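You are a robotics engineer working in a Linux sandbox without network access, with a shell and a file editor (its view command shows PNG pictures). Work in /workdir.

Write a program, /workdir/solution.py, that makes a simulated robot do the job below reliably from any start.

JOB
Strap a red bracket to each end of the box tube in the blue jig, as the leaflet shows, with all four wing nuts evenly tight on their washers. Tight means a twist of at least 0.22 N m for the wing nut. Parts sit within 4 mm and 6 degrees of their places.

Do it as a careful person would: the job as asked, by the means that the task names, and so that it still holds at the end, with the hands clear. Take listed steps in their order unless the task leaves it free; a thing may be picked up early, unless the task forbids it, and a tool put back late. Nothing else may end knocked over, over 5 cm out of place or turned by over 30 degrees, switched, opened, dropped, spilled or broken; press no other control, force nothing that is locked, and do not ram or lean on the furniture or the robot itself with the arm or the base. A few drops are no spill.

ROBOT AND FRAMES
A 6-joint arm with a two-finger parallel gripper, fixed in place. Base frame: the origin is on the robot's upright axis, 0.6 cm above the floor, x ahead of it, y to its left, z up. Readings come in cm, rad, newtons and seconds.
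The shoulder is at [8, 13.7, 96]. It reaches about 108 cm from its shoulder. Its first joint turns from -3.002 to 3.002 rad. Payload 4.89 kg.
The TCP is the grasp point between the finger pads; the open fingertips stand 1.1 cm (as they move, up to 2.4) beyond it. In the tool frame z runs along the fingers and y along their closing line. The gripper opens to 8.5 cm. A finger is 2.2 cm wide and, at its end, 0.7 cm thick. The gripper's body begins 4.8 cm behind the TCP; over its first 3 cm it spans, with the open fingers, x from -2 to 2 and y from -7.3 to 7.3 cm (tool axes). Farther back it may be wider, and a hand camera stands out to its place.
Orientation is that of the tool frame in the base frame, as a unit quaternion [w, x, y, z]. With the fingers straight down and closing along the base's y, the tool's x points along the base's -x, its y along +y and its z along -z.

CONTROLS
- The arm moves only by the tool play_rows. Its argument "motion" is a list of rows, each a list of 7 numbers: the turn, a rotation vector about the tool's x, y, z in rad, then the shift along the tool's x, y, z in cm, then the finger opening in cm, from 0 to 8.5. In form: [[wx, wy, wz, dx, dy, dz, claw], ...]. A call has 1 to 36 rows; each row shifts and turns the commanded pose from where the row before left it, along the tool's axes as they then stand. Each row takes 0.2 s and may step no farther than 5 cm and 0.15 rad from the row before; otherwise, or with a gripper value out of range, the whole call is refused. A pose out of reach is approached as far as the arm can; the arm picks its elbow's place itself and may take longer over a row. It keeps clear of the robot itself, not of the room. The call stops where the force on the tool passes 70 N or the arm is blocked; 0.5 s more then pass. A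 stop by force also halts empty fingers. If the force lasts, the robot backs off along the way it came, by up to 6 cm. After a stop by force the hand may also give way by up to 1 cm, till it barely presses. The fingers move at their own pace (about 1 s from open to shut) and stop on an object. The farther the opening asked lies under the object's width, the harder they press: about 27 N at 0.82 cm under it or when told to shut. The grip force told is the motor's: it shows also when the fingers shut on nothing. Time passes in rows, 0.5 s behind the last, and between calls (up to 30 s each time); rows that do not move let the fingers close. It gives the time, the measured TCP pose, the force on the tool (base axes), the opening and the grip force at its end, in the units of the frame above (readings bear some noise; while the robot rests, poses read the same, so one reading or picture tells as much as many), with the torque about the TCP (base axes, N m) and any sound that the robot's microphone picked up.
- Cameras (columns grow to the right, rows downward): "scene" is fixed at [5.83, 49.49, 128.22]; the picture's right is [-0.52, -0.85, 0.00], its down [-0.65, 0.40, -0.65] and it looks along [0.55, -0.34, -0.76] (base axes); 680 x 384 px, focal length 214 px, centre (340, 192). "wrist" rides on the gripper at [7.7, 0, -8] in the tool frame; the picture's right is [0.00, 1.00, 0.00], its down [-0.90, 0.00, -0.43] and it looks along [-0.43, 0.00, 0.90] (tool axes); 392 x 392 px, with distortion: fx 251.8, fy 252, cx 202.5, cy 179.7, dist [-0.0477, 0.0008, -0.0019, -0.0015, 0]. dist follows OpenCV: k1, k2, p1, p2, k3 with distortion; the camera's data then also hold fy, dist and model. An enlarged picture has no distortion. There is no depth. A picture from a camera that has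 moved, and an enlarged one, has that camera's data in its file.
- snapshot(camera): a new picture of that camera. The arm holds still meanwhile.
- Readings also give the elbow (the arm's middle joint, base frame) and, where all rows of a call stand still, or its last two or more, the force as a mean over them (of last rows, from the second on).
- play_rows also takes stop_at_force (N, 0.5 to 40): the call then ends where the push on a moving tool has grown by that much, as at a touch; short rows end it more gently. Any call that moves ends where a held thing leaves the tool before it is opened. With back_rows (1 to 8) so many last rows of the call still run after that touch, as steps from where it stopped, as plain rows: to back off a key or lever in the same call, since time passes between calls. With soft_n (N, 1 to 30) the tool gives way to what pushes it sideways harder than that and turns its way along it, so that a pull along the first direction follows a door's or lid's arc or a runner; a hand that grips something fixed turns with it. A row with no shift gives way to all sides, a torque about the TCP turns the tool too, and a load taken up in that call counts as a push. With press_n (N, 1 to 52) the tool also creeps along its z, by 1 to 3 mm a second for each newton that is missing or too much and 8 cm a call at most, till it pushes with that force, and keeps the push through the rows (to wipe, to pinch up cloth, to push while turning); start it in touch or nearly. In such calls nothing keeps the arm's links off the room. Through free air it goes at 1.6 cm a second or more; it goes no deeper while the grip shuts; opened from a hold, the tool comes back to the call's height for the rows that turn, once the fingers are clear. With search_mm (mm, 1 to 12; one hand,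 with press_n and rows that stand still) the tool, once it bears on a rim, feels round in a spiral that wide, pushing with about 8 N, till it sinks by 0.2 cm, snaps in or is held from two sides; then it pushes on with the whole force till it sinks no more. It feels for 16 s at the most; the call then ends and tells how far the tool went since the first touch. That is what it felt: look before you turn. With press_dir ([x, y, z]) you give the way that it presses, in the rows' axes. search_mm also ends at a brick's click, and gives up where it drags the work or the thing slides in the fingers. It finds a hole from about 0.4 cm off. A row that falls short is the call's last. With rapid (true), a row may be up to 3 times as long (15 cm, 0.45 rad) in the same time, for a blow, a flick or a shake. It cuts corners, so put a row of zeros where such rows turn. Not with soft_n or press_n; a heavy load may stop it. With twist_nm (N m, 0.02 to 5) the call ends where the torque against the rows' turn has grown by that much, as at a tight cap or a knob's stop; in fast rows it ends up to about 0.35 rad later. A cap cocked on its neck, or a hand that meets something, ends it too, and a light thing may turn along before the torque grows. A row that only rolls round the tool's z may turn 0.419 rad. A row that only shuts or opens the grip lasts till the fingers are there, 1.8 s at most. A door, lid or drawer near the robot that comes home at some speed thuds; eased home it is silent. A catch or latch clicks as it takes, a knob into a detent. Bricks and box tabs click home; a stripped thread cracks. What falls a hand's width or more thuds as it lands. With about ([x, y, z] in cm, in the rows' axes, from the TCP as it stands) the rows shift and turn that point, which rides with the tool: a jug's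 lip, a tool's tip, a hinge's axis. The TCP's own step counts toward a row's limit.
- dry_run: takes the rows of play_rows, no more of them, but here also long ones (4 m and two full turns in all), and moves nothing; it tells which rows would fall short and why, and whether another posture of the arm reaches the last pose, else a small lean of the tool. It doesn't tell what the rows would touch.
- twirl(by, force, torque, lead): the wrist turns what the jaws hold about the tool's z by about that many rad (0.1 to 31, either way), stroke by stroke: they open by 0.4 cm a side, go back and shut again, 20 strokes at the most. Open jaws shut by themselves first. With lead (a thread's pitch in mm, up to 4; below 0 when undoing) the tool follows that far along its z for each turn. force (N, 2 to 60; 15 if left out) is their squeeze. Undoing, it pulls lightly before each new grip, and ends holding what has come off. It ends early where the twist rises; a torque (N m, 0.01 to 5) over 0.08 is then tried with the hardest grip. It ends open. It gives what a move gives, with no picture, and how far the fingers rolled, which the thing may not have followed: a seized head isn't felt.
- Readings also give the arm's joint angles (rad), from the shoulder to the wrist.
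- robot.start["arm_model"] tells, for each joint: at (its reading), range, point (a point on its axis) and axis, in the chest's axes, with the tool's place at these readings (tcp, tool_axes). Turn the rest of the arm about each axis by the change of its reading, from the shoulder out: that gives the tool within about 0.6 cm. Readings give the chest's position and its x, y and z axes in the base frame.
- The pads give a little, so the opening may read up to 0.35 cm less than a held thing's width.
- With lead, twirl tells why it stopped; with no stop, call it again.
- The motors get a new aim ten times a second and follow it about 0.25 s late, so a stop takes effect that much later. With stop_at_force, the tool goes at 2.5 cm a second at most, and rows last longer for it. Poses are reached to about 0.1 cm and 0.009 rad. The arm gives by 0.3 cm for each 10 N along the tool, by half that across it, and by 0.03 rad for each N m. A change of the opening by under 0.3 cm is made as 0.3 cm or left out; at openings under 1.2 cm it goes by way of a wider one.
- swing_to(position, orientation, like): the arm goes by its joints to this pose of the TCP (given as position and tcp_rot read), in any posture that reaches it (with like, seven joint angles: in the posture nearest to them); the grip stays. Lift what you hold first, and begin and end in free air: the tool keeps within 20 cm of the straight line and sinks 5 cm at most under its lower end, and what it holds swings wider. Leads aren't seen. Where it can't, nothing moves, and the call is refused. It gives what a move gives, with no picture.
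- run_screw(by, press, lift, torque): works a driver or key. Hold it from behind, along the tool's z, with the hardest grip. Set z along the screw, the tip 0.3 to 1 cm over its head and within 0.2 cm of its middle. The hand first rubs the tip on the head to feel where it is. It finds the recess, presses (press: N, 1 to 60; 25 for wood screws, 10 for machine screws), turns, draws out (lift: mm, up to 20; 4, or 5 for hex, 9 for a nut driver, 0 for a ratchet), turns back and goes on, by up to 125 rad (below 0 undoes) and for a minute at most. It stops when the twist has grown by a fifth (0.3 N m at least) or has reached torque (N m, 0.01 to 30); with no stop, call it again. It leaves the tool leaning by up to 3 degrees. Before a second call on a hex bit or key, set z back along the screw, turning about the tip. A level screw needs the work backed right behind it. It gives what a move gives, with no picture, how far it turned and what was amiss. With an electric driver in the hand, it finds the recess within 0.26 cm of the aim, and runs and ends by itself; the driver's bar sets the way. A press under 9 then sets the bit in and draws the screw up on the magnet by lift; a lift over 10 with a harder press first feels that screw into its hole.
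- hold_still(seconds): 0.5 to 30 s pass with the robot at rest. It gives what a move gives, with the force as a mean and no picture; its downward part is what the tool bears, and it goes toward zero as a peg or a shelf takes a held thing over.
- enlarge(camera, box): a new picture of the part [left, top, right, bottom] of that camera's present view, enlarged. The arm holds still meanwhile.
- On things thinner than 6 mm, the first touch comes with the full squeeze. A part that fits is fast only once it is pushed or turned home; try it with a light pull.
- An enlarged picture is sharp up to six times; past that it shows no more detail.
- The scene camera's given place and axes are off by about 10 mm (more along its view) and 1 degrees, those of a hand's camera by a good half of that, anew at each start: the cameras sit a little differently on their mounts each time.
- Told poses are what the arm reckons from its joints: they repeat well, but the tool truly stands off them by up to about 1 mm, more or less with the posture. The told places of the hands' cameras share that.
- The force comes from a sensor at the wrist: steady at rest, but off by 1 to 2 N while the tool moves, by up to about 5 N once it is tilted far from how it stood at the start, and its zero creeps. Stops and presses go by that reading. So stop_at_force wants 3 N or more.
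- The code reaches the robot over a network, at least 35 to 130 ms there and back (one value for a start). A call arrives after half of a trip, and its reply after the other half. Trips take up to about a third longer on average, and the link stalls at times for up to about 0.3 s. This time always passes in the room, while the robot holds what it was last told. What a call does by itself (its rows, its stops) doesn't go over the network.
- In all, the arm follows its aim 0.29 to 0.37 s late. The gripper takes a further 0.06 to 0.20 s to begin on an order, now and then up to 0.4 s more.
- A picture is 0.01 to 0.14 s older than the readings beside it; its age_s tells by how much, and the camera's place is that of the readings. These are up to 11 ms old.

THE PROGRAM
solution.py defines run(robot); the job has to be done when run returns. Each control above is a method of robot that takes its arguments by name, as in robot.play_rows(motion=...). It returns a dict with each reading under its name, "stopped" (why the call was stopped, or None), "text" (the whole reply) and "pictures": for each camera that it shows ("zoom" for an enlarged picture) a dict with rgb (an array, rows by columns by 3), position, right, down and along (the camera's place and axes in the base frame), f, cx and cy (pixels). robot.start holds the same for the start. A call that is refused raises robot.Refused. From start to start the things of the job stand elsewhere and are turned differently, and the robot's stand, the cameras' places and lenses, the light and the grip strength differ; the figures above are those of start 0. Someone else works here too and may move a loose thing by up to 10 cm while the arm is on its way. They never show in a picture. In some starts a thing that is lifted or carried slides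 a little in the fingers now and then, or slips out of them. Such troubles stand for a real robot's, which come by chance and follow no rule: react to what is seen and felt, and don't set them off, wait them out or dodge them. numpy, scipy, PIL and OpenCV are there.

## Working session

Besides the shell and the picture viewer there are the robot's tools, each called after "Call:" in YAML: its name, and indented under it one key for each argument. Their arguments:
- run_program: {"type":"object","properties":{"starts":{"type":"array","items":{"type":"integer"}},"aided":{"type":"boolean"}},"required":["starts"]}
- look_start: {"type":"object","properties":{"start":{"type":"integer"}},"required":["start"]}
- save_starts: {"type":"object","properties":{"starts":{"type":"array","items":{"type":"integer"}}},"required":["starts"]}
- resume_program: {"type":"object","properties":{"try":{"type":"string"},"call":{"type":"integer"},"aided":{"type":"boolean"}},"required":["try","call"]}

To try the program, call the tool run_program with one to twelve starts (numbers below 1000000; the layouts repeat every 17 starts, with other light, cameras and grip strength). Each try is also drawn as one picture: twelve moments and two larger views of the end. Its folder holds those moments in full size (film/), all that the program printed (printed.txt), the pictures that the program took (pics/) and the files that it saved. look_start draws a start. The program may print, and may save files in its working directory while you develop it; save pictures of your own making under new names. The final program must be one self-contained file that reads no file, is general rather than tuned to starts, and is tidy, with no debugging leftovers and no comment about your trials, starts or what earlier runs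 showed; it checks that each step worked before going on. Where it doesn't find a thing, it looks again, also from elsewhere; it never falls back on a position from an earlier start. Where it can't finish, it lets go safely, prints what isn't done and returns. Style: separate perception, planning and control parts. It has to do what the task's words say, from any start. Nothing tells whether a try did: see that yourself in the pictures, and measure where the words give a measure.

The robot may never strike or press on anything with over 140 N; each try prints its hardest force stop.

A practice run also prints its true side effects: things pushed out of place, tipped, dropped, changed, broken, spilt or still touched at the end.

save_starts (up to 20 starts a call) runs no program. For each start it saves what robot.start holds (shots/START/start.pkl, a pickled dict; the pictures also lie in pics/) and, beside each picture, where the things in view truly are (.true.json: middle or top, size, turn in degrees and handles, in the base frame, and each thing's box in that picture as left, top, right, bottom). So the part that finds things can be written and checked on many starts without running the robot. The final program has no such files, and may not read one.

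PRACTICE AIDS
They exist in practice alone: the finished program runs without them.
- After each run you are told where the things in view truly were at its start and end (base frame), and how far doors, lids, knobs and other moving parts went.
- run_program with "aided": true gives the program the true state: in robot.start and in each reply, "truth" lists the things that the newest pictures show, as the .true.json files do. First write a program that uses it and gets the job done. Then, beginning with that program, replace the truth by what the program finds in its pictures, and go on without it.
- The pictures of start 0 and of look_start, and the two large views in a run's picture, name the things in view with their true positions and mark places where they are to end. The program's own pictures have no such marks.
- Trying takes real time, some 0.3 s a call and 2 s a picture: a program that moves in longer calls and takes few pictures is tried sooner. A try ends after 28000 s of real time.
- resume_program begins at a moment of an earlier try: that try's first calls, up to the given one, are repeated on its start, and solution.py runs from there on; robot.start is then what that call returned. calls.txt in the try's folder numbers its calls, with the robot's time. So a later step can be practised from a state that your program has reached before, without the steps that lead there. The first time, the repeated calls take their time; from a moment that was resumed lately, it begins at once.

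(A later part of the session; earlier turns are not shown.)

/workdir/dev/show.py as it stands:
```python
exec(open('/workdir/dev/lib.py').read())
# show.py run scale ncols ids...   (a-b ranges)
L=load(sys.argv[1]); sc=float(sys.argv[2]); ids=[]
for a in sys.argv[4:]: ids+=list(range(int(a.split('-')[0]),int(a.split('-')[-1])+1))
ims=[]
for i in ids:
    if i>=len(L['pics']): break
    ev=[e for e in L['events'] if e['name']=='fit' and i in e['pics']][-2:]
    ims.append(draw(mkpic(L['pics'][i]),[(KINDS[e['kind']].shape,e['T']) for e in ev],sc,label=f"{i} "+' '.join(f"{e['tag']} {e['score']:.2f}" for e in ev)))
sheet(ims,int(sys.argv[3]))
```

```bash
cd /workdir && python dev/show.py 036_start54 0.5 5 157 158 161 162 163 164 165 166 167 168 169 170 171 172 173 174 175 176 177 178; grep -n "right front washer" runs/036_start54/log.txt | head; awk '/right front washer/{f=1} f' runs/036_start54/log.txt | cut -c1-220 | head -70
```

```text
214:[154|479] ===== right front washer 917.900
221:[158|488] ===== right front washer 932.400
235:[167|518] ===== right front washer 977.100
244:[171|539] ===== right front washer 1010.400
255:[175|561] ===== right front washer 1043.000
285:[207|627] ===== right front washer 1166.500
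[154|479] ===== right front washer 917.900
[157|485] at rest 0.552 0.542 dz -0.003 turn 0.004
[157|485] examine strap 0.55 at [9.4  0.01 3.68] tilt 0.0 moved [ 0.02  0.02 -0.  ] [-0.  -0.   0.1] 
[157|485] plan washer 13 checked; [(8, 8, 2.4, 1.6)]
[158|487] last look washer 0.10 at [26.81 13.67  1.5 ] tilt 0.0 moved [ 0.38 -0.03  0.  ] [0.  0.  0.4] 
[158|487] SETBACK the washer has been moved
[158|488] state 16 t 932.400 real 754 cpu 177
[158|488] ===== right front washer 932.400
[160|492] recognise washer lying 0.863
[160|492] at rest 0.863 0.856 dz -0.000 turn 0.015
[160|492] examine washer 0.86 at [26.33 12.    0.5 ] tilt 0.0 moved [-0.11 -1.7  -1.  ] [-0. -0. 38.] 
[163|498] at rest 0.862 0.857 dz -0.028 turn 0.006
[163|498] examine washer 0.86 at [26.32 11.97  0.5 ] tilt 0.0 moved [-0.01 -0.03  0.  ] [-0.   0.   4.5] 
[166|504] at rest 0.870 0.870 dz 0.000 turn 0.000
[166|504] examine peg board 0.87 at [23.39  6.37 -0.2 ] tilt 0.0 moved [-0.04  0.16  0.  ] [ 0.  -0.   1.1] 
[166|504] plan washer 2 checked; [(32, 32, 2.4, 4.3)]
[167|506] last look washer 0.83 at [26.33 12.02  0.5 ] tilt 0.0 moved [0.01 0.05 0.  ] [ 0.  -0.   0.8] 
[167|510] touch floor True 0.033 height 0.116
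[167|515] gripped 1.440 of 2.400 0.100 F [-0.2  1.   5.5] off [-0.058 -0.064 -0.215]
[167|516] SETBACK the fingers did not get the washer
[167|518] state 17 t 977.100 real 781 cpu 178
[167|518] ===== right front washer 977.100
[170|525] at rest 0.868 0.863 dz -0.030 turn 0.008
[170|525] examine washer 0.87 at [26.46 12.49  0.5 ] tilt 0.0 moved [0.14 0.52 0.  ] [-0.   0.   4.5] 
[170|525] plan washer 2 checked; [(32, 32, 2.4, 4.3)]
[171|527] last look washer 0.78 at [26.46 12.54  0.5 ] tilt 0.0 moved [-0.    0.05  0.  ] [ 0.  -0.   1.4] 
[171|531] touch floor True 0.033 height 0.116
[171|536] gripped 1.730 of 2.400 0.200 F [-0.2  1.2  6.1] off [-0.079 -0.027 -0.19 ]
[171|537] SETBACK the fingers did not get the washer
[171|539] state 18 t 1010.400 real 800 cpu 179
[171|539] ===== right front washer 1010.400
[174|546] at rest 0.804 0.862 dz -0.003 turn 0.052
[174|546] examine washer 0.86 at [26.57 12.65  0.5 ] tilt 0.0 moved [ 0.1   0.16 -0.  ] [ 0.  -0.   3.6] 
[174|546] plan washer 2 checked; [(8, 8, 2.4, 2.0)]
[174|551] touch floor True 0.030 height 0.141
[174|556] gripped 2.170 of 2.400 25.300 F [0.6 0.9 3.2] off [ 0.027 -0.063 -0.076]
[175|559] in hand washer 0.91 at [26.52 12.62  4.48] tilt 2.4 moved [-0.07  0.   -0.03] [-0.1 -2.1 -0.2] 
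[175|559] weight 0.100 24.600
[175|560]    >> play_rows stopped in row 8: the held thing left the tool; the commanded pose is now the measured one
[175|560] SETBACK a move was cut short (stopped in row 8: the held thing left the tool; the commanded pose is now the measured one)
[175|561] state 19 t 1043.000 real 822 cpu 180
[175|561] ===== right front washer 1043.000
[178|568] recognise washer lying 0.159
[178|568] recognise washer tumbled 0.159
[178|568] examine washer 0.16 at [26.27  8.94  0.95] tilt 51.0 moved [1.83 0.15 0.29] [-16.2  56.7 -47.1] 
[181|574] candidate washer 0.661 [ 29.2 -11.2   0.2]
[184|580] recognise washer lying 0.194
[184|580] recognise washer tumbled 0.194
[184|580] examine washer 0.19 at [ 29.68 -12.15   0.93] tilt 33.3 moved [ 0.49 -0.95  0.74] [-12.   -7.6  59.1] 
[184|580] candidate washer 0.641 [18.2 16.2  0.2]
[187|586] recognise washer lying 0.164
[187|586] recognise washer tumbled 0.170
[187|586] examine washer 0.17 at [18.31 16.18  0.35] tilt 12.8 moved [ 0.08 -0.03  0.19] [  2.4  18.  107.3] 
[187|586] candidate washer 0.619 [19.7 14.5  0.7]
[190|592] recognise washer lying 0.150
[190|592] recognise washer tumbled 0.172
[190|592] examine washer 0.17 at [20.18 14.1   1.29] tilt 49.8 moved [ 0.5  -0.36  0.59] [ -6.6  87.1 120.4] 
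[198|608] candidate washer 0.690 [ -2.2 -11.2  -0.3]
[201|614] recognise washer lying 0.186
[201|614] recognise washer tumbled 0.288
[201|614] examine washer 0.29 at [ -0.94 -10.84   0.27] tilt 88.9 moved [1.24 0.33 0.54] [ -29.9 -130.6 -104.5] 
[201|614] candidate washer 0.646 [19.8 14.   1. ]
[204|620] recognise washer lying 0.180
[204|620] recognise washer tumbled 0.180
[204|620] examine washer 0.18 at [19.87 14.5   2.17] tilt 40.3 moved [0.04 0.47 1.16] [ 63.9 -21.   42.4] 
[204|620] candidate washer 0.641 [  6.1 -12.2  -0.3]
[207|626] recognise washer lying 0.178
[207|626] recognise washer tumbled 0.188
[207|626] examine washer 0.19 at [  6.4  -12.12  -0.2 ] tilt 42.2 moved [0.34 0.05 0.13] [23.1 26.8 26.3] 
[207|626] SETBACK a washer is not where it was
```

View /workdir/v/a.png

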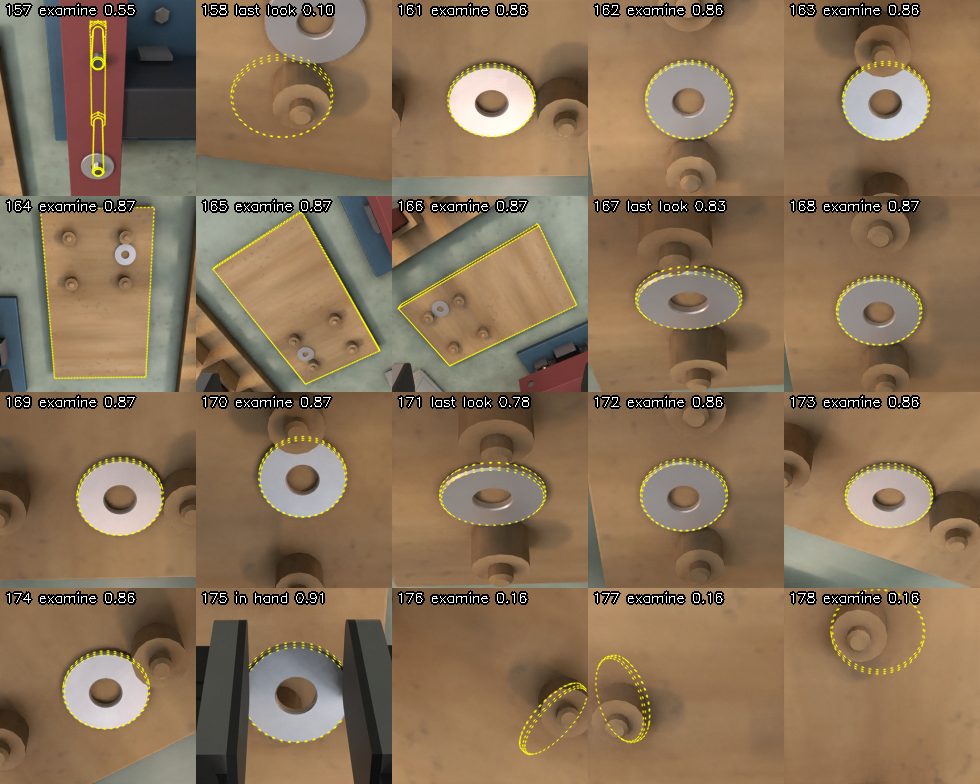

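```bash
cd /workdir && ls dev; ls runs; grep -l -i "flat\|lean" dev/x*.py; cat src/e3_search.py
```

```text
brief.py
devhooks.py
full.py
lib.py
log3.pkl
m_cal.py
m_jig.py
m_parts.py
mkstate.py
mont.py
p.py
resume.py
show.py
showlog.py
state.py
t_a.py
t_hand.py
t_leaf.py
t_nuts.py
t_plan.py
t_reach.py
t_scan.py
t_scene.py
t_stuck.py
t_wash.py
t_weak.py
tight.py
tile.py
truthw.py
x1.py
x10.py
x2.py
x3.py
x4.py
x5.py
x6.py
x7.py
x8.py
x9.py
xbase.py
002_start1
003_start3
004_start3
005_start3
006_start13
008_start3
009_start0
009_start1
009_start2
010_start10
010_start11
010_start12
010_start13
010_start14
010_start3
010_start4
010_start5
010_start6
010_start7
010_start8
010_start9
011_start15
011_start16
012_start1
012_start8
013_start7
014_start7
015_start7
016_start7
017_start7
018_start7
019_start7
020_start7
021_start7
022_start5
022_start7
022_start8
023_start7
024_start7
025_start7
026_start7
027_start7
028_start0
028_start1
028_start7
028_start8
029_start7
030_start7
031_start7
032_start53
032_start55
033_start53
033_start58
034_start53
034_start7
035_start53
035_start57
036_start51
036_start54
036_start56
036_start61
def best_views(pictures, points, screens, count, least):
    """The pictures that show these points best, from different sides; each shows at least that share of them."""
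    merits, centre = [], points.mean(0)
    for picture in pictures:
        inside = points[picture.holds(picture.project(points))]
        shown = np.sum(Boxes.join([picture.hand, screens]).entry(picture.eye, inside) > 0.99) / len(points)
        steep = unit(picture.eye - centre)[2]
        merits.append((shown >= least) * (shown * steep) ** 2 * min(picture.pixels_per_cm(centre), 16) ** 0.5)
    merits, chosen = np.array(merits), []
    while len(chosen) < count and merits.max(initial=0) > 0:
        best = merits.argmax()
        chosen.append(pictures[best])
        merits *= [0.5 if angle_between(p.eye - centre, chosen[-1].eye - centre) < 0.25 else 1 for p in pictures]
        merits[best] = 0
    return chosen


def guess(kind, pictures, rotations, centre, radius, world, but=(), most=4):
    """Rough (score, pose) pairs for such a thing lying, or kept on its board, in a square round a point."""
    over = np.append(centre[:2], world.bench + (8 if kind.small else 2))
    floors = {round(world.floor(point, *but), 1) for point in square(over, radius, 7)}
    levels = [(floor, rotations) for floor in (floors if kind.pinches else [world.bench])]
    if kind.perch:
        levels.append((world.bench + kind.perch, kind.lying([np.eye(3)])))
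    found = [entry for floor, turns in levels
             for entry in sweep(pictures, kind, turns, np.append(centre[:2], floor), radius, world, but, most)]
    return sorted(found, key=lambda entry: -entry[0])


def best_fit(kind, poses, pictures, world, but=()):
    """The best (pose, score) that fitting gives from some rough poses."""
    screens = world.obstacles(*but)[1:]
    fits = [fit(kind.shape, T, pictures, (2 * kind.cell, *NEAR), FLAT if kind in BOARDS else FREE, screens) for T in poses]
    return max((found for found in fits if world.has_room(kind, found[0], *but)), key=lambda found: found[1], default=(None, 0.0))


def at_rest(thing, T, score, pictures, world):
    """The (pose, score) in which a thing lies exactly on what is under it, if that suits as well as the given one."""
    kind, shape = thing.kind, thing.shape
    middle = apply(T, shape.middle)
    for floor in (world.floor(middle + 0.1 * EZ, thing), world.bench + (kind.perch or 0)):
        level = shape.resting(kind.level(T[:3, :3]), middle, floor)
        if np.abs(apply(level, shape.corners) - apply(T, shape.corners)).max() < 0.28:
            found = fit(shape, level, pictures, NEAR[2:], FLAT, world.obstacles(thing)[1:])
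            DEV("at rest", score, found[1], "dz", apply(level, shape.middle)[2] - middle[2], "turn", gap(level, T)[1])  # DEV
            if found[1] > 0.8 * score:
                return found[0], max(score, found[1])
    return T, score


def recognise(thing, pictures, world):
    """The best (pose, score) for a thing in some close pictures of the place where it is thought to be."""
    kind = thing.kind

    def best_like(T):
        return best_fit(kind, [T] + [T @ change for change in kind.lookalikes], pictures, world, [thing])

    best = best_like(thing.pose)
    for rotations in (kind.lying, kind.tumbled) if kind.pinches else [lambda: [thing.pose[:3, :3]]]:
        if best[1] < kind.sure + 0.12 * (kind is NUT) and not thing.fitted:
            guesses = guess(kind, pictures, rotations(), thing.middle, 1 + 0.25 * kind.shape.radius, world, [thing], 10)
            T, score = best_fit(kind, [T for _, T in guesses[:12]], pictures, world, [thing])
            if score > best[1]:
                best = max((T, score), best_like(T), key=lambda found: found[1])
            DEV("recognise", kind.name, rotations.__name__, best[1])  # DEV
    return best if best[0] is None else at_rest(thing, *best, pictures, world)


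def fit_in_hand(thing, picture, pinch):
    """The (pose, score) of a held thing, which may have slid or swung about the pinch; the less, the likelier."""
    def merit(found):
        shift, turn = gap(pinch, found[0] @ inv(thing.pose) @ pinch)
        return found[1] - 0.14 * shift - 0.3 * turn

    swings = [pinch[:3, 1] * turn for turn in (0.08, 0.2, 0.4)] + [thing.pose[:3, 2] * turn for turn in (0.06, 0.12)]
    starts = ([thing.pose] + [turned(thing.pose, s * swing, pinch[:3, 3]) for swing in swings for s in (1, -1)]
              + [shifted(thing.pose, far * pinch[:3, [2, 0, 1]] @ heading(k * math.pi / 3)) for far in (0.4, 0.8) for k in range(6)])
    slack = (0.04, 0.1, 0.04, 0.15, 0.03, 0.1)
    return max((fit(thing.shape, T, [picture], NEAR, slack, about=pinch) for T in starts), key=merit)


def boards_under(brackets, bench):
    """Rough (score, pose) pairs for the batten board, which the brackets on it all but hide."""
    poses = [bracket.pose @ inv(pose(rot(EZ * math.pi / 2), (x, 0, 0))) for bracket in brackets for x in BATTENS]
    poses = [pose(frame_zx(EZ, T[:3, 0]), (*T[:2, 3], bench)) for T in poses if T[2, 2] > 0.9]
    return [(0.5 * sum(gap(T, other)[0] < 1 for other in poses), T) for T in poses]


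def scan(kind, pictures, world, tile=9.0):
    """Where on the bench the pictures show such a thing that is not yet known, as (merit, score, pose)."""
    screens, found = world.obstacles()[1:], []
    guesses = boards_under(world.loose(BRACKET), world.bench) if kind is BATTEN_BOARD else []
    for centre in square(world.jig[:3, 3], 8 * tile, 9):
        points = square(centre + 0.5 * EZ, tile)
        points = points[world.on_bench(points, 1.0)]
        views = best_views(pictures, points, screens, 3, 0.15) if len(points) else []
        guesses += guess(kind, views, kind.lying(), centre, tile, world) if views else []
    for rough, T in sorted(guesses, key=lambda entry: -entry[0]):
        if len(found) < 14 and world.on_bench(apply(T, kind.shape.middle), 1.0) and world.has_room(kind, T):
            views = best_views(pictures, apply(T, kind.shape.points[::9]), screens, 4, 0.35)
            T, score = best_fit(kind, [T], views, world)
            found.append((score + 0.7 * rough, score, T))
    return [entry for entry in found if entry[1] > 0]


def find_clutter(pictures, world, cell=0.25):
    """Spots on the bench with edges that no known thing explains, as (strength, place)."""
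    X, Y = np.meshgrid(*(np.arange(low, high, cell) for low, high in BENCH.T))
    spots = apply(world.jig, np.stack([X, Y, np.full_like(X, 0.5)], -1))
    total, views = np.zeros((2, *X.shape))
    solid = world.obstacles()[1:]
    raised = solid[(solid.half[:, 2] > 0.65) | (solid.half[:, :2].min(1) < 4)]
    for picture in pictures:
        scale = picture.pixels_per_cm(picture.on_level(picture.size / 2, world.bench))
        bare = 1 - picture.covered(Boxes.join([picture.hand, raised]).grown(0.15)).astype(np.float32)
        picture.trace(bare, world.drawn(), 0, int(3 + 0.35 * scale))
        power = picture.slopes(0.06 * scale)[..., ::2].sum(2) ** 2
        uv = picture.project(spots)
        weight = picture.holds(uv) * unit(picture.eye - spots)[..., 2] ** 4 * min(scale, 14)
        total += weight * world.on_bench(picture.on_level(uv, world.bench), 0.7) * sample(bare * power / (power + 0.07 ** 4), uv)
        views += weight * (0.4 + 0.6 * sample(bare, uv))
    strength = cv2.GaussianBlur(total, (0, 0), 0.8 / cell) / (cv2.GaussianBlur(views, (0, 0), 0.8 / cell) + 1)
    peaks = (strength == cv2.dilate(strength, np.ones((13, 13)))) & (strength > 0.1)
    return list(zip(strength[peaks], spots[peaks]))


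def find_leaflet(pictures, world):
    """The pose of the leaflet, which stands at the bench's back."""
    shape = LEAFLET.shape
    guesses = [world.jig @ pose(None, (x, BENCH[1, 1] - 13, -PLATE)) for x in range(-20, 21, 5)]
    views = best_views(pictures, apply(guesses[4], shape.points[::9]), Boxes.around([]), 4, 0.1)
    fits = [fit(shape, T, views, (3, 3, 2, 1.5, 1, 0.6, 0.3, 0.2), FLAT) for T in guesses]
    return max(fits, key=lambda found: found[1])[0]


def candidates(kind, pictures, world, thorough):
    """Yields the poses in which the pictures seem to show such a thing that is not yet known, the likeliest first."""
    found = []
    if kind is NUT:
        found = [(2 * strength + 0.2, kind.shape.resting(np.eye(3), place, world.floor(place)))
                 for strength, place in find_clutter(pictures, world) if strength > 0.17]
    if kind is not NUT or thorough:
        found += [(merit, T) for merit, score, T in scan(kind, pictures, world) if score > 0.55 * kind.sure]
    places = []
    for merit, T in sorted(found, key=lambda entry: -entry[0]):
        place = apply(T, kind.shape.middle)
        if all(norm(place - other) > 1.5 for other in places) and (kind is NUT or world.has_room(kind, T)):
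            DEV("candidate", kind.name, merit, apply(inv(world.jig), place).round(1))  # DEV
            places.append(place)
            yield max(T @ kind.twins, key=lambda twin: twin[:3, 0] @ world.jig[:3, 0] + twin[2, 2])
```

```bash
cd /workdir && cat dev/x10.py; cat dev/devhooks.py; cat dev/resume.py dev/full.py mk.sh; cat dev/lib.py; for r in 023 024 025 026 027; do echo == $r; grep -v "state\|examine\|at rest" runs/${r}_start7/log.txt | cut -c1-200 | head -5; done
```

```text
def body(robot):
    job=DEV_resume(robot); arm,W,H=job.arm,job.world,job.handler
    w=min(W.all(WASHER),key=lambda t:t.middle[2])
    for tilt,off in ((0.12,0.2),(0.3,0.15),(0.3,0.4),(0.55,0.1),(0.85,0.0)):
        job.scout.examine(w)
        def T(roll):
            R=W.jig[:3,:3]@rot(EZ*(roll+math.pi/2))@frame_zx(-EZ,EY)@rot(EY*tilt)
            if R[2,0]<0: R=R@rot(EY*-2*tilt)
            return pose(R,w.middle-.075*EZ-off*unit(R[:,0]*(1,1,0))-R@(-1.1,0,fingertip(2.4)))
        tool=T(0)
        if not job.pilot.travel(shifted(tool,4*EZ)): DEV('no way'); continue
        arm.grip(3.2)
        arm.feel(shifted(tool,0.4*EZ),slow=.1); t=arm.feel(shifted(tool,-0.5*EZ),3.0,1.0); z=arm.pose[2,3]; DEV('touch',t,z-tool[2,3])
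        for roll in np.arange(0,0.7,0.13):
            arm.line(shifted(T(roll),.6*EZ)); arm.aim=arm.pose; arm.line(pose(T(roll)[:3,:3],(*T(roll)[:2,3],z))); o=[f'{arm.pose[2,3]-z:.2f} {arm.force[2]}']
            for ask in (2.62,2.3,1.98,1.66):
                arm.grip(ask); o.append(f'| {arm.opening} {arm.squeeze} dz {arm.pose[2,3]-z:.2f} F {arm.force[2]}')
                if ask<2 and arm.squeeze<6: break
            DEV(tilt,roll,*o[:1],*o[2:])
            arm.grip(3.2)
        arm.line(shifted(arm.aim,4*EZ))
import pickle,time,traceback
DEVLOG={'pics':[],'events':[]}
np.set_printoptions(precision=3,suppress=True,linewidth=170)
DEVTXT=[]; DEVT0=time.time()
def DEV_picture(p,eye):
    p.id=len(DEVLOG['pics'])
    DEVLOG['pics'].append(dict(png=cv2.imencode('.png',p.rgb)[1],told=p.told,camera=p.camera,f=p.f,centre=p.centre,tool=p.tool,opening=eye.arm.opening,t=eye.arm.reply['time_s']))
def DEV(*a):
    DEVTXT.append(f"[{len(DEVLOG['pics'])-1}|{DEVLOG.get('calls',0)}] "+' '.join(f'{x:.3f}' if isinstance(x,(float,np.floating)) else str(x) for x in a))
def DEV_event(name,**k): DEVLOG['events'].append(dict(name=name,pic=len(DEVLOG['pics'])-1,**k))
class DEV_Robot:
    def __init__(s,r): s._r=r; s.start=r.start; s.Refused=r.Refused; DEVLOG['calls']=0; DEVLOG['truth']={}
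    def __getattr__(s,n):
        def f(**k):
            r=getattr(s._r,n)(**k); DEVLOG['calls']+=1
            if 'truth' in r: DEVLOG['truth'][len(DEVLOG['pics'])]=r['truth']
            extra=[l for l in r['text'].split('\n') if l.split(':')[0] not in ('time_s','position','tcp_rot','wrist_force','torque','opening','finger_force','joint angles','elbow','chest position','chest axes','taken','mean force') and not l.startswith('joints allow') and not l.startswith('stops so far') and 'times; it has' not in l and 'changed by as much as was asked' not in l]
            if extra: DEV('   >>',n,' / '.join(extra)[:400])
            return r
        return f
def DEV_run(body,robot):
    try: body(DEV_Robot(robot))
    except Exception: DEV(traceback.format_exc()); print(traceback.format_exc()[-600:])
    DEV('real',time.time()-DEVT0,'cpu',time.process_time())
    pickle.dump(DEVLOG,open('log.pkl','wb')); open('log.txt','w').write('\n'.join(DEVTXT)+'\n')

DEV_NAMES={'strap':'black bolt strap','tube':'box tube','bracket':'red angle bracket','washer':'large washer'}
def DEV_fit(tag,thing,T,score,pictures,world,frame=None):
    F=world.jig if frame is None else frame; c=thing.shape.middle if frame is None else apply(inv(thing.pose),frame[:3,3])
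    mid=apply(T,thing.shape.middle); tr=''
    if DEVLOG['truth']:
        cand=[t for t in DEVLOG['truth'][max(DEVLOG['truth'])] if t['name']==DEV_NAMES.get(thing.kind.name,thing.kind.name)]
        if cand:
            t=min(cand,key=lambda t:norm(t['centre']-mid)); tr=f"| truth-fit {((t['centre']-mid)@F[:3,:3]).round(2)} tilt {t['tilt']}"
    DEV(tag,thing.kind.name,f'{score:.2f} at',apply(inv(world.jig),mid).round(2),f'tilt {math.degrees(angle_between(T[:3,2],EZ)):.1f} moved',((apply(T,c)-apply(thing.pose,c))@F[:3,:3]).round(2),np.degrees(rotvec(T[:3,:3]@thing.pose[:3,:3].T)@F[:3,:3]).round(1),tr)
    DEV_event('fit',tag=tag,kind=thing.kind.name,T=T,score=score,pics=[p.id for p in pictures],world=[(t.kind.name,t.pose) for t in world.things if t is not thing],jig=world.jig,prior=thing.pose)

def DEV_state(job):
    W=job.world
    DEV_event('state',call=DEVLOG['calls']+DEVLOG.get('base',0),D=job.scout.eye.correction,jig=W.jig,world=[(t.kind.name,t.pose) for t in W.things],flags=[(t.exact,t.fitted,list(t.misses)) for t in W.things],
              seats=[W.things.index(s.part) if s.part else None for s in job.seats],claw=job.arm.claw,aim=job.arm.aim)
    DEV('state',sum(e['name']=='state' for e in DEVLOG['events'])-1,'t',job.arm.reply['time_s'],'real',round(time.time()-DEVT0),'cpu',round(time.process_time()))
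def DEV_resume(robot):
    global sight_jig
    sight_jig=lambda a,e: DEVSTATE['jig']
    DEVLOG['base']=DEVSTATE['call']
    job=Job(robot,leaflet_seats()); job.scout.eye.correction=DEVSTATE['D']; W=job.world; W.surveyed=True
    job.arm.claw=DEVSTATE['claw']; job.arm.aim=DEVSTATE['aim']
    K={k.name:k for k in list(globals().values()) if isinstance(k,Kind)}
    W.things=[Thing(K[n],T) for n,T in DEVSTATE['world']]
    for t,(e,f,m) in zip(W.things,DEVSTATE['flags']): t.exact,t.fitted,t.misses=e,f,m
    for s,k in zip(job.seats,DEVSTATE['seats']): s.part=None if k is None else W.things[k]
    def prep():
        passed=[]
        if not any(s.part for s in job.seats): job.persist(lambda: job.clear_nut(passed),16)
    job.prepare=prep
    return job
def body(robot): DEV_resume(robot).do()
def run(robot): DEV_run(body,robot)
DEV_plain=run
def run(robot): DEV_run(DEV_plain,robot)
cat /workdir/src/*.py /workdir/dev/devhooks.py /workdir/dev/truthw.py "$@" > /workdir/solution.py; python -c "import ast;ast.parse(open('/workdir/solution.py').read())"
import pickle,sys,glob,time
for _f in sorted(glob.glob('/workdir/src/*.py')): exec(compile(open(_f).read(),_f,'exec'))
np.set_printoptions(precision=3,suppress=True,linewidth=170)
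def draw(pic,items,sc=2,screens=None,label=None):
    im=cv2.resize(pic.rgb[:,:,::-1],None,fx=sc,fy=sc,interpolation=cv2.INTER_CUBIC if sc>=1 else cv2.INTER_AREA)
    for k,(sh,T) in enumerate(items):
        i,w,uv,n=pic.edges(sh,T,screens)
        for p,m in zip((uv+.5)*sc-.5,n):
            t=np.array([m[1],-m[0]])*1.0
            cv2.line(im,tuple(((p-t)*16).round().astype(int)),tuple(((p+t)*16).round().astype(int)),[(0,255,255),(255,0,255),(0,255,0),(255,255,0)][k%4],1,cv2.LINE_AA,4)
    if label: cv2.putText(im,label,(4,14),0,0.45,(0,0,0),3); cv2.putText(im,label,(4,14),0,0.45,(255,255,255),1)
    return im
def sheet(ims,n,out='/workdir/v/a.png'):
    H=max(i.shape[0] for i in ims);W=max(i.shape[1] for i in ims)
    ims=[np.pad(i,((0,H-i.shape[0]),(0,W-i.shape[1]),(0,0))) for i in ims]
    while len(ims)%n: ims.append(ims[0]*0)
    cv2.imwrite(out,np.vstack([np.hstack(ims[i:i+n]) for i in range(0,len(ims),n)]))
def measure(build,P,obs,reach=(0.3,0.2,0.15,0.1,0.07,0.05,0.05),fixed=(),prior=0.15):
    """obs: list of [picture,T]; each picture has its own free pose. Fits the parameters in P."""
    from scipy.spatial import cKDTree
    keys=[k for k in P if k not in fixed]; P=dict(P)
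    for r in reach:
        sh=build(**P); D=[]
        feat=lambda s:np.hstack([s.points,(s.side1+s.side2)*2,np.abs(s.tangents)])
        for k in keys:
            s2=build(**{**P,k:P[k]+1e-3}); d,j=cKDTree(feat(s2)).query(feat(sh))
            dd=s2.points[j]-sh.points; dd-=sh.tangents*(dd*sh.tangents).sum(1)[:,None]; dd/=1e-3; dd[np.linalg.norm(dd,axis=1)>5]=0; D.append(dd)
        D=np.array(D); n=len(keys); N=n+6*len(obs); Js=[];ms=[];ws=[]
        for k,(pic,T) in enumerate(obs):
            i,w,uv,nr=pic.edges(sh,T); mid=apply(T,sh.middle); px=max(2,r*pic.pixels_per_cm(mid))
            m,ds=find_edges(pic,uv,nr,px); pts=apply(T,sh.points[i]); g=edge_gradient(pic,pts,nr)
            J=np.zeros((len(i),N)); J[:,:n]=np.einsum('kpi,pi->pk',D[:,i],g@T[:3,:3]); J[:,n+6*k:n+6*k+3]=np.cross(pts-mid,g); J[:,n+6*k+3:n+6*k+6]=g
            Js.append(J/px);ms.append(m/px);ws.append(w*ds)
        J,m,w0=map(np.concatenate,(Js,ms,ws)); x=np.zeros(N)
        for wd in (1,.6,.4,.3):
            w=w0/(1+((m-J@x)/wd)**2)**2; x=np.linalg.solve(J.T@(J*w[:,None])+np.diag([prior**-2*.3]*n+[1]*(N-n)),J.T@(w*m))
        for k,v in zip(keys,x): P[k]+=v
        for k,o in enumerate(obs): o[1]=shifted(turned(o[1],x[n+6*k:n+6*k+3],apply(o[1],sh.middle)),x[n+6*k+3:n+6*k+6])
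    print({k:round(float(v),3) for k,v in P.items()}); return P
def logpic(e,D=np.eye(4)):
    t,r,p=e; pic=Picture(p,D); w,x,y,z=r['tcp_rot']; pic.tool=pose(Rotation.from_quat([x,y,z,w]).as_matrix(),r['position']); pic.r=r
    pic.hand=Boxes.join([finger_boxes(r['opening']),knuckle_boxes(r['opening'])]).grown(.2).at(pic.tool); return pic
D3=pose(rot([-0.006,-0.007,0.002]),[0.105,-0.352,0.916])
def mkpic(e,D=None):
    rgb=cv2.imdecode(e['png'],1); t=e['told']
    p=Picture(dict(rgb=rgb,along=t[:3,2],right=t[:3,0],position=t[:3,3],f=e['f'],cx=e['centre'][0]+.5,cy=e['centre'][1]+.5))
    p.camera=e['camera'] if D is None else t@D; p.tool=e['tool']; o=e['opening']; p.opening=o
    p.hand=Boxes.join([finger_boxes(o).grown(0.08), knuckle_boxes(o).grown(0.1)]).at(p.tool); return p
def survey_log(s):
    f=[g for k in ('009','010','011') for g in glob.glob(f'/workdir/runs/{k}_start{s}/log.pkl')][0]; L=pickle.load(open(f,'rb'))
    c=[e for e in L['events'] if e['name']=='cal'][0]; L['J'],L['D'],L['mount']=c['J'],c['D'],c['mount']
    L['things']=list({(t['name'],tuple(t['centre'])):t for v in L['truth'].values() for t in v}.values())
    L['P']=[mkpic(e,c['D']) for e in L['pics']]; return L
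def DEV(*a): print(*a)
exec(open('/workdir/dev/truthw.py').read())
KINDS={k.name:k for k in list(globals().values()) if isinstance(k,Kind)}
def load(run):
    return pickle.load(open(sorted(glob.glob(f'/workdir/runs/*{run}/log.pkl'))[-1],'rb'))
def ev_world(e):
    W=World(e['jig']); W.things=[Thing(KINDS[n],T) for n,T in e['world']]; return W
DEV_NAMES={'strap':'black bolt strap','tube':'box tube','bracket':'red angle bracket','washer':'large washer'}
def state_of(run,k):
    L=load(run); S=[e for e in L['events'] if e['name']=='state'][k]; W=ev_world(S); W.surveyed=True
    for t,(e,f,m) in zip(W.things,S['flags']): t.exact,t.fitted,t.misses=e,f,m
    return L,S,W,Kinematics(pickle.load(open('/workdir/shots/0/start.pkl','rb')))
== 023
[2|13] VAR 0 1.700 0 touch True -0.038 [-0.7  0.3  0.5]
[2|14]  pressed 0.020 [-0.5  0.3  0.1]
[2|15]  grip 1.520 0.000 0.270 [-2.1 -0.4  7.5]
[3|18]  lifted 1.520 0.100
[7|35] VAR 0.150 1.700 0 touch True -0.038 [-0.3  0.4  0.4]
== 024
[2|16] 0.150 1.700 0.000 pressed 0.000 3.500  grip 1.730 0.900 0.220 [0.3 0.  9.9]
[2|20]    >> play_rows stops so far: 1, the hardest at 125 N / stopped in row 1: the force on the tool passed its limit at 125 N (the readings are from after the stop); the commanded pose is now the m
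[2|20] 0.150 1.700 0.130 pressed 0.000 5.800  grip 1.630 0.000 0.260 [-0.4  1.1  6.2]
[2|21]    >> play_rows stops so far: 1, the hardest at 125 N
[2|22]    >> play_rows stops so far: 1, the hardest at 125 N
== 025
[2|13] touch True -0.018
[2|18] 0 0.000 0.00 0.0 | 2.6 0.0 dz 0.03 F 0.4 | 2.28 0.0 dz 0.13 F 3.4 | 1.99 0.1 dz 0.23 F 5.9
[2|24] 0 0.130 0.00 -0.4 | 2.6 0.0 dz 0.03 F 0.6 | 2.28 0.5 dz 0.13 F 3.3 | 1.99 0.1 dz 0.22 F 5.0
[2|30] 0 0.260 0.04 0.0 | 2.6 0.0 dz 0.04 F -0.2 | 2.28 0.0 dz 0.05 F 0.5 | 2.2 14.7 dz 0.09 F 2.8
[2|36] 0 0.390 -0.01 -0.1 | 2.68 0.1 dz 0.00 F -0.2 | 2.28 0.0 dz 0.07 F 1.6 | 1.99 0.0 dz 0.22 F 5.0
== 026
[2|8] no way
[5|19] touch True -0.029
[5|24] -0.250 0.000 0.03 -0.1 | 2.32 0.6 dz 0.08 F 2.2 | 2.03 0.7 dz 0.16 F 5.9
[5|30] -0.250 0.130 0.06 -0.3 | 2.28 0.1 dz 0.06 F -0.3 | 1.77 0.3 dz 0.23 F 3.4
[5|37] -0.250 0.260 0.02 0.1 | 2.36 0.4 dz 0.04 F 0.3 | 2.2 17.8 dz 0.06 F -0.1 | 2.2 32.2 dz 0.06 F -0.2
== 027
[2|13] touch True -0.022
[2|18] 0.120 0.000 0.01 -0.2 | 2.36 2.0 dz 0.08 F 1.3 | 1.92 0.0 dz 0.22 F 5.6
[2|25] 0.120 0.130 -0.01 -0.4 | 2.24 1.1 dz 0.04 F 2.5 | 2.2 17.9 dz 0.04 F 3.0 | 2.2 32.1 dz 0.05 F 3.3
[2|32] 0.120 0.260 0.05 -0.3 | 2.28 0.1 dz 0.05 F 0.2 | 2.2 17.8 dz 0.06 F -0.3 | 2.2 32.5 dz 0.06 F 2.7
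[2|39] 0.120 0.390 0.03 -0.4 | 2.36 0.9 dz 0.04 F 0.1 | 2.17 15.0 dz 0.10 F 2.7 | 2.17 25.3 dz 0.10 F 3.0
```

```bash
cd /workdir && sed -n 262,330p src/c_parts.py; cat src/g1_route.py; sed -n 1,40p src/g2_grasp.py; sed -n 60,108p src/f_kin.py
```

```text
class World:
    """What is known of the workplace."""

    # Until the bench has been surveyed, parts may lie anywhere on it and the leaflet anywhere along its back.
    UNSURVEYED = Boxes.around([block((-58, 34), (-20, 34), (-PLATE, 6)), block((-40, 34), (17, 34), (0, 14)),
                               block((-40, 34), (21, 34), (0, 31))])

    def __init__(self, jig):
        self.jig, self.things, self.surveyed = jig, [], False

    @property
    def bench(self):
        return self.jig[2, 3] - PLATE

    def all(self, kind):
        return [thing for thing in self.things if thing.kind is kind]

    def loose(self, kind):
        return [thing for thing in self.all(kind) if not thing.fitted]

    def near(self, boxes, reach, kinds=PARTS):
        return [thing for thing in self.things if thing.kind in kinds and boxes.clearance(thing.boxes, reach) < reach]

    def disturb(self, boxes, reach, kinds=PARTS):
        """Notes that the things near these boxes may have been moved."""
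        for thing in self.near(boxes, reach, kinds):
            thing.exact = False

    def obstacles(self, *but):
        """All solid things as boxes; the bench comes first."""
        return Boxes.join([FIXTURES.at(self.jig), JIG.boxes.at(self.jig)]
                          + [thing.boxes for thing in self.things if thing not in but])

    def drawn(self, *but):
        """The shapes whose edges are expected in pictures, with their poses."""
        return [(JIG, self.jig)] + [(thing.shape, thing.pose) for thing in self.things if thing not in but]

    def on_bench(self, points, border=0.0):
        local = apply(inv(self.jig), points)[..., :2]
        return ((local > BENCH[0] + border) & (local < BENCH[1] - border)).all(-1)

    def supports(self, point, *but):
        """Which of the obstacles are level, broad enough to bear a thing, and under a point."""
        boxes = self.obstacles(*but)
        upright = np.abs(boxes.axes[:, 2]) > 0.995
        local = np.einsum("ni,nij->nj", point - boxes.middle, boxes.axes)
        return upright.any(1) & (upright | ((boxes.half > 1.8) & (np.abs(local) < boxes.half))).all(1) & (boxes.tops() < point[2])

    def floor(self, point, *but):
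        """The height of the bench, plate, board or part under a point."""
        return float(self.obstacles(*but).tops()[self.supports(point, *but)].max(initial=self.bench))

    def has_room(self, kind, T, *but):
        """Whether such a thing could be there without going through another."""
        solid, inner = self.obstacles(*but).grown(-0.3), [piece.mean(0) for piece in kind.shape.pieces if not kind.small]
        twin = any(norm(thing.middle - apply(T, kind.shape.middle)) < 1 for thing in self.all(kind) if thing not in but)
        sunk = solid.distance(apply(T, [*inner, *kind.shape.points[::5]])) == 0
        return not twin and sunk.mean() < 0.15 and not sunk[:len(inner)].any()


def eased(steps):
    """Shares of the way, row by row, for a move that is so many full steps long."""
    count = math.ceil(steps + 1.0) if steps > 0.3 else 1
    k = np.arange(count)
    speed = np.minimum(1, (np.minimum(k, k[::-1]) + 1) / 2)
    return np.cumsum(speed) / speed.sum()


class Space:
    """The free room for the arm, with its fingers at some opening and perhaps a load (boxes in the tool frame)."""

    def __init__(self, kinematics, obstacles, opening, load=None):
        self.kin, self.obstacles = kinematics, obstacles
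        self.front = Boxes.join([hand_boxes(opening)] + ([] if load is None else [load]))

    def clearance(self, T, most=2.0):
        """The least gap to the obstacles with the tool at T, or -inf if T is out of reach."""
        q = self.kin.inverse(T)
        if q is None:
            return -math.inf
        return Boxes.join([self.front.at(T), self.kin.boxes(q)]).clearance(self.obstacles, most)

    def leg(self, A, B, step):
        """Poses from A to B: straight for the TCP, while the wrist turns the way its joints allow."""
        qa, qb = self.kin.inverse(A, strict=False), self.kin.inverse(B, strict=False)
        if qa is None or qb is None:
            return None

        def along(s):
            return pose(self.kin.forward(qa + s * (qb - qa))[:3, :3], (1 - s) * A[:3, 3] + s * B[:3, 3])

        marks = [along(s)[:3, :3] for s in np.linspace(0, 1, 7)]
        turn = 6 * max(norm(rotvec(a.T @ b) * (1, 1, 0.5)) for a, b in itertools.pairwise(marks))
        return [along(s) for s in eased(max(gap(A, B)[0] / step, turn / (0.032 * step)))]

    def route(self, A, B, step, cruise):
        """Poses along a clear way from A to B, or None. Away from its ends it keeps above the height cruise."""
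        ends = [(T, max(-1.0, self.clearance(T)) - 0.1, self.front.at(T).lowest()) for T in (A, B)]

        def clear(T):
            needed = min(1.5, *(room + 0.15 * gap(T, end)[0] for end, room, _ in ends))
            level = min(cruise, *(low - 2 + 0.5 * norm((T - end)[:2, 3]) for end, _, low in ends))
            return (self.front.at(T).lowest() > level and self.clearance(T) >= needed) or gap(T, A)[0] < 0.5

        def raised(T, level, inward):
            return shifted(T, EZ * max(0.0, level - T[2, 3]) - inward * unit((T[:3, 3] - self.kin.base) * (1, 1, 0)))

        def hanging(T):
            q = self.kin.inverse(T, strict=False)
            return T if q is None else pose(self.kin.forward([*q[:3], q[1] + q[2], math.pi / 2, q[5]])[:3, :3], T[:3, 3])

        top = max(A[2, 3], B[2, 3])
        arches = [[raised(A, top + up, a), raised(B, top + up, b)] for up in (0, 4, 9, 16, 26)
                  for a, b in ((0, 0), (3, 3), (0, 12), (12, 0), (12, 12), (25, 25))]
        for way in [[], *arches, *([a, hanging(a), hanging(b), b] for a, b in arches)]:
            poses = []
            for a, b in itertools.pairwise([A, *way, B]):
                leg = self.leg(a, b, step) if max(gap(a, b)) > 1e-3 else []
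                if leg is None or not all(map(clear, leg[::-1])):
                    break
                poses += leg
            else:
                if all(clear(blend(a, b, 0.5)) for a, b in itertools.pairwise([A, *poses])):
                    return poses or [B]
        return None

    def viewpoints(self, mount, target, distances, elevations, azimuths, start):
        """Clear tool poses that aim the camera at the target, those nearest to start first."""
        q0, found = self.kin.inverse(start, strict=False), []
        for rank, (distance, elevation) in enumerate(itertools.product(distances, elevations)):
            for turn in azimuths:
                way = heading(turn) * math.cos(elevation) - EZ * math.sin(elevation)
                T = pose(frame_zx(way, np.cross(EZ, heading(turn))), target - distance * way) @ inv(mount)
                if self.clearance(T) > 1.5:
                    found.append((0.5 * rank + np.abs(self.kin.inverse(T) - q0) @ (1, 1, 1, 1, 1, 0.5), T))
        return [T for _, T in sorted(found, key=lambda entry: entry[0])]


class Grasps:
    """All the ways to hold a kind of part: tool poses in the part's frame, and the room that the hand takes."""

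    PLAY = 0.5      # the least by which the fingers open wider than the part

    def __init__(self, kind):
        rows = []
        for pinch in kind.pinches:
            line, width = pinch.line, pinch.width
            room, shut = hand_boxes(width + self.PLAY, width), hand_boxes(width + 0.3)
            first = np.cross(line, np.cross(line, EZ if abs(line[2]) < 0.9 else EY))
            ways = [rot(line * k * math.pi / 18) @ first for k in range(36)] if pinch.approach is None else [pinch.approach]
            for z, side, (x, depth) in itertools.product(ways, (1, -1), pinch.places):
                R = frame_zx(z, np.cross(side * line, z))
                G = pose(R, pinch.middle - R @ (x, 0, fingertip(width) - depth))
                covered = pinch.second is None or (pinch.second @ z < 0 and abs(x + pinch.second @ R[:, 0]) < 0.9)
                if kind.round or (covered and shut.at(G).clearance(kind.shape.boxes, 0.5) > -0.1 * (pinch.second is not None)):
                    rows.append((room.at(G), G, width, pinch.cost + 0.1 / depth + 0.1 / (1.1 - abs(x)), pinch.firm, pinch.sag))
        hands, *columns = zip(*rows)
        self.poses, self.width, self.cost, self.firm, self.sag = map(np.array, columns)
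        self.hands, self.count = Boxes.join(hands), len(hands[0].middle)

    def boxes(self, index):
        return self.hands[(np.reshape(index, (-1, 1)) * self.count + np.arange(self.count)).ravel()]


@dataclass
class Hop:
    """One pick and place."""
    grasp: np.ndarray       # the tool's pose in the part's frame
    width: float            # the part's width there
    target: np.ndarray      # where the part goes
    sag: float              # how far it may swing down on the way
    last: bool = False      # whether the target is a goal rather than a halt
    tips: bool = False      # whether the part is tipped upright before it is lifted


class Planner:
    """Finds the grasps, and the halts for changing them, that bring a part to a goal."""


    def _frames(self, q):
        """Frames at the elbow, the wrist's first joint and the tool."""
        turn = rot(EZ * q[0])
        elbow = pose(turn @ rot(EY * (q[1] + q[2])), self.base + turn @ rot(EY * q[1]) @ EZ * self.upper)
        wrist = pose(turn @ rot(EY * (q[1] + q[2] - q[3])), apply(elbow, EZ * self.fore))
        R = wrist[:3, :3] @ rot(EX * (math.pi / 2 - q[4])) @ np.diag([-1.0, 1, -1]) @ rot(EZ * q[5])
        return elbow, wrist, pose(R, apply(wrist, (self.link, self.offset, 0)) + R[:, 2] * self.hand)

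    def forward(self, q):
        return self._frames(q)[2]

    def inverse(self, T, strict=True):
        """The joint angles for a tool pose, or None if it is out of reach (strict: or cramped)."""
        z = T[:3, 2]
        centre = T[:3, 3] - self.hand * z - self.base
        radius = math.hypot(centre[0], centre[1])
        if radius < 2 * self.offset:
            return None
        swing = azimuth(centre) - math.asin(self.offset / radius)
        out, sideways = heading(swing), heading(swing + math.pi / 2)
        pitch = math.atan2(-z @ out, -z[2])
        link = out * math.cos(pitch) - EZ * math.sin(pitch)
        r, h = (centre - self.link * link) @ out, centre[2] - self.link * link[2]
        cosine = (r * r + h * h - self.upper ** 2 - self.fore ** 2) / (2 * self.upper * self.fore)
        if abs(cosine) > 1:
            return None
        elbow = math.acos(cosine)
        shoulder = math.atan2(r, h) - math.atan2(self.fore * math.sin(elbow), self.upper + self.fore * cosine)
        roll = math.atan2(link @ T[:3, 1], -link @ T[:3, 0])
        q = np.array([swing, shoulder, elbow, shoulder + elbow - pitch, angle_between(z, sideways), roll])
        if not strict:
            return q
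        within = ((q > self.limits[:, 0]) & (q < self.limits[:, 1])).all()
        off_pedestal = min(r, centre @ out) > 30 or min(h, centre[2]) > 10
        return q if within and off_pedestal and self._off_forearm(T, out, shoulder, r * out + h * EZ) else None

    def _off_forearm(self, T, out, shoulder, wrist):
        """Whether the hand is well clear of the forearm; if it is not, the arm changes its posture unbidden."""
        elbow = self.upper * (math.sin(shoulder) * out + math.cos(shoulder) * EZ)
        along, balls = (wrist - elbow) / self.fore, apply(T, self.BALLS[:, :3]) - self.base - elbow
        apart = balls - np.minimum(balls @ along, self.fore)[:, None] * along
        return bool(((apart ** 2).sum(1) > (self.BALLS[:, 3] + 5.3) ** 2).all())

    def boxes(self, q):
        """The forearm and the wrist."""
        return Boxes.join([body.at(T) for body, T in zip(self.bodies, self._frames(q))])
```

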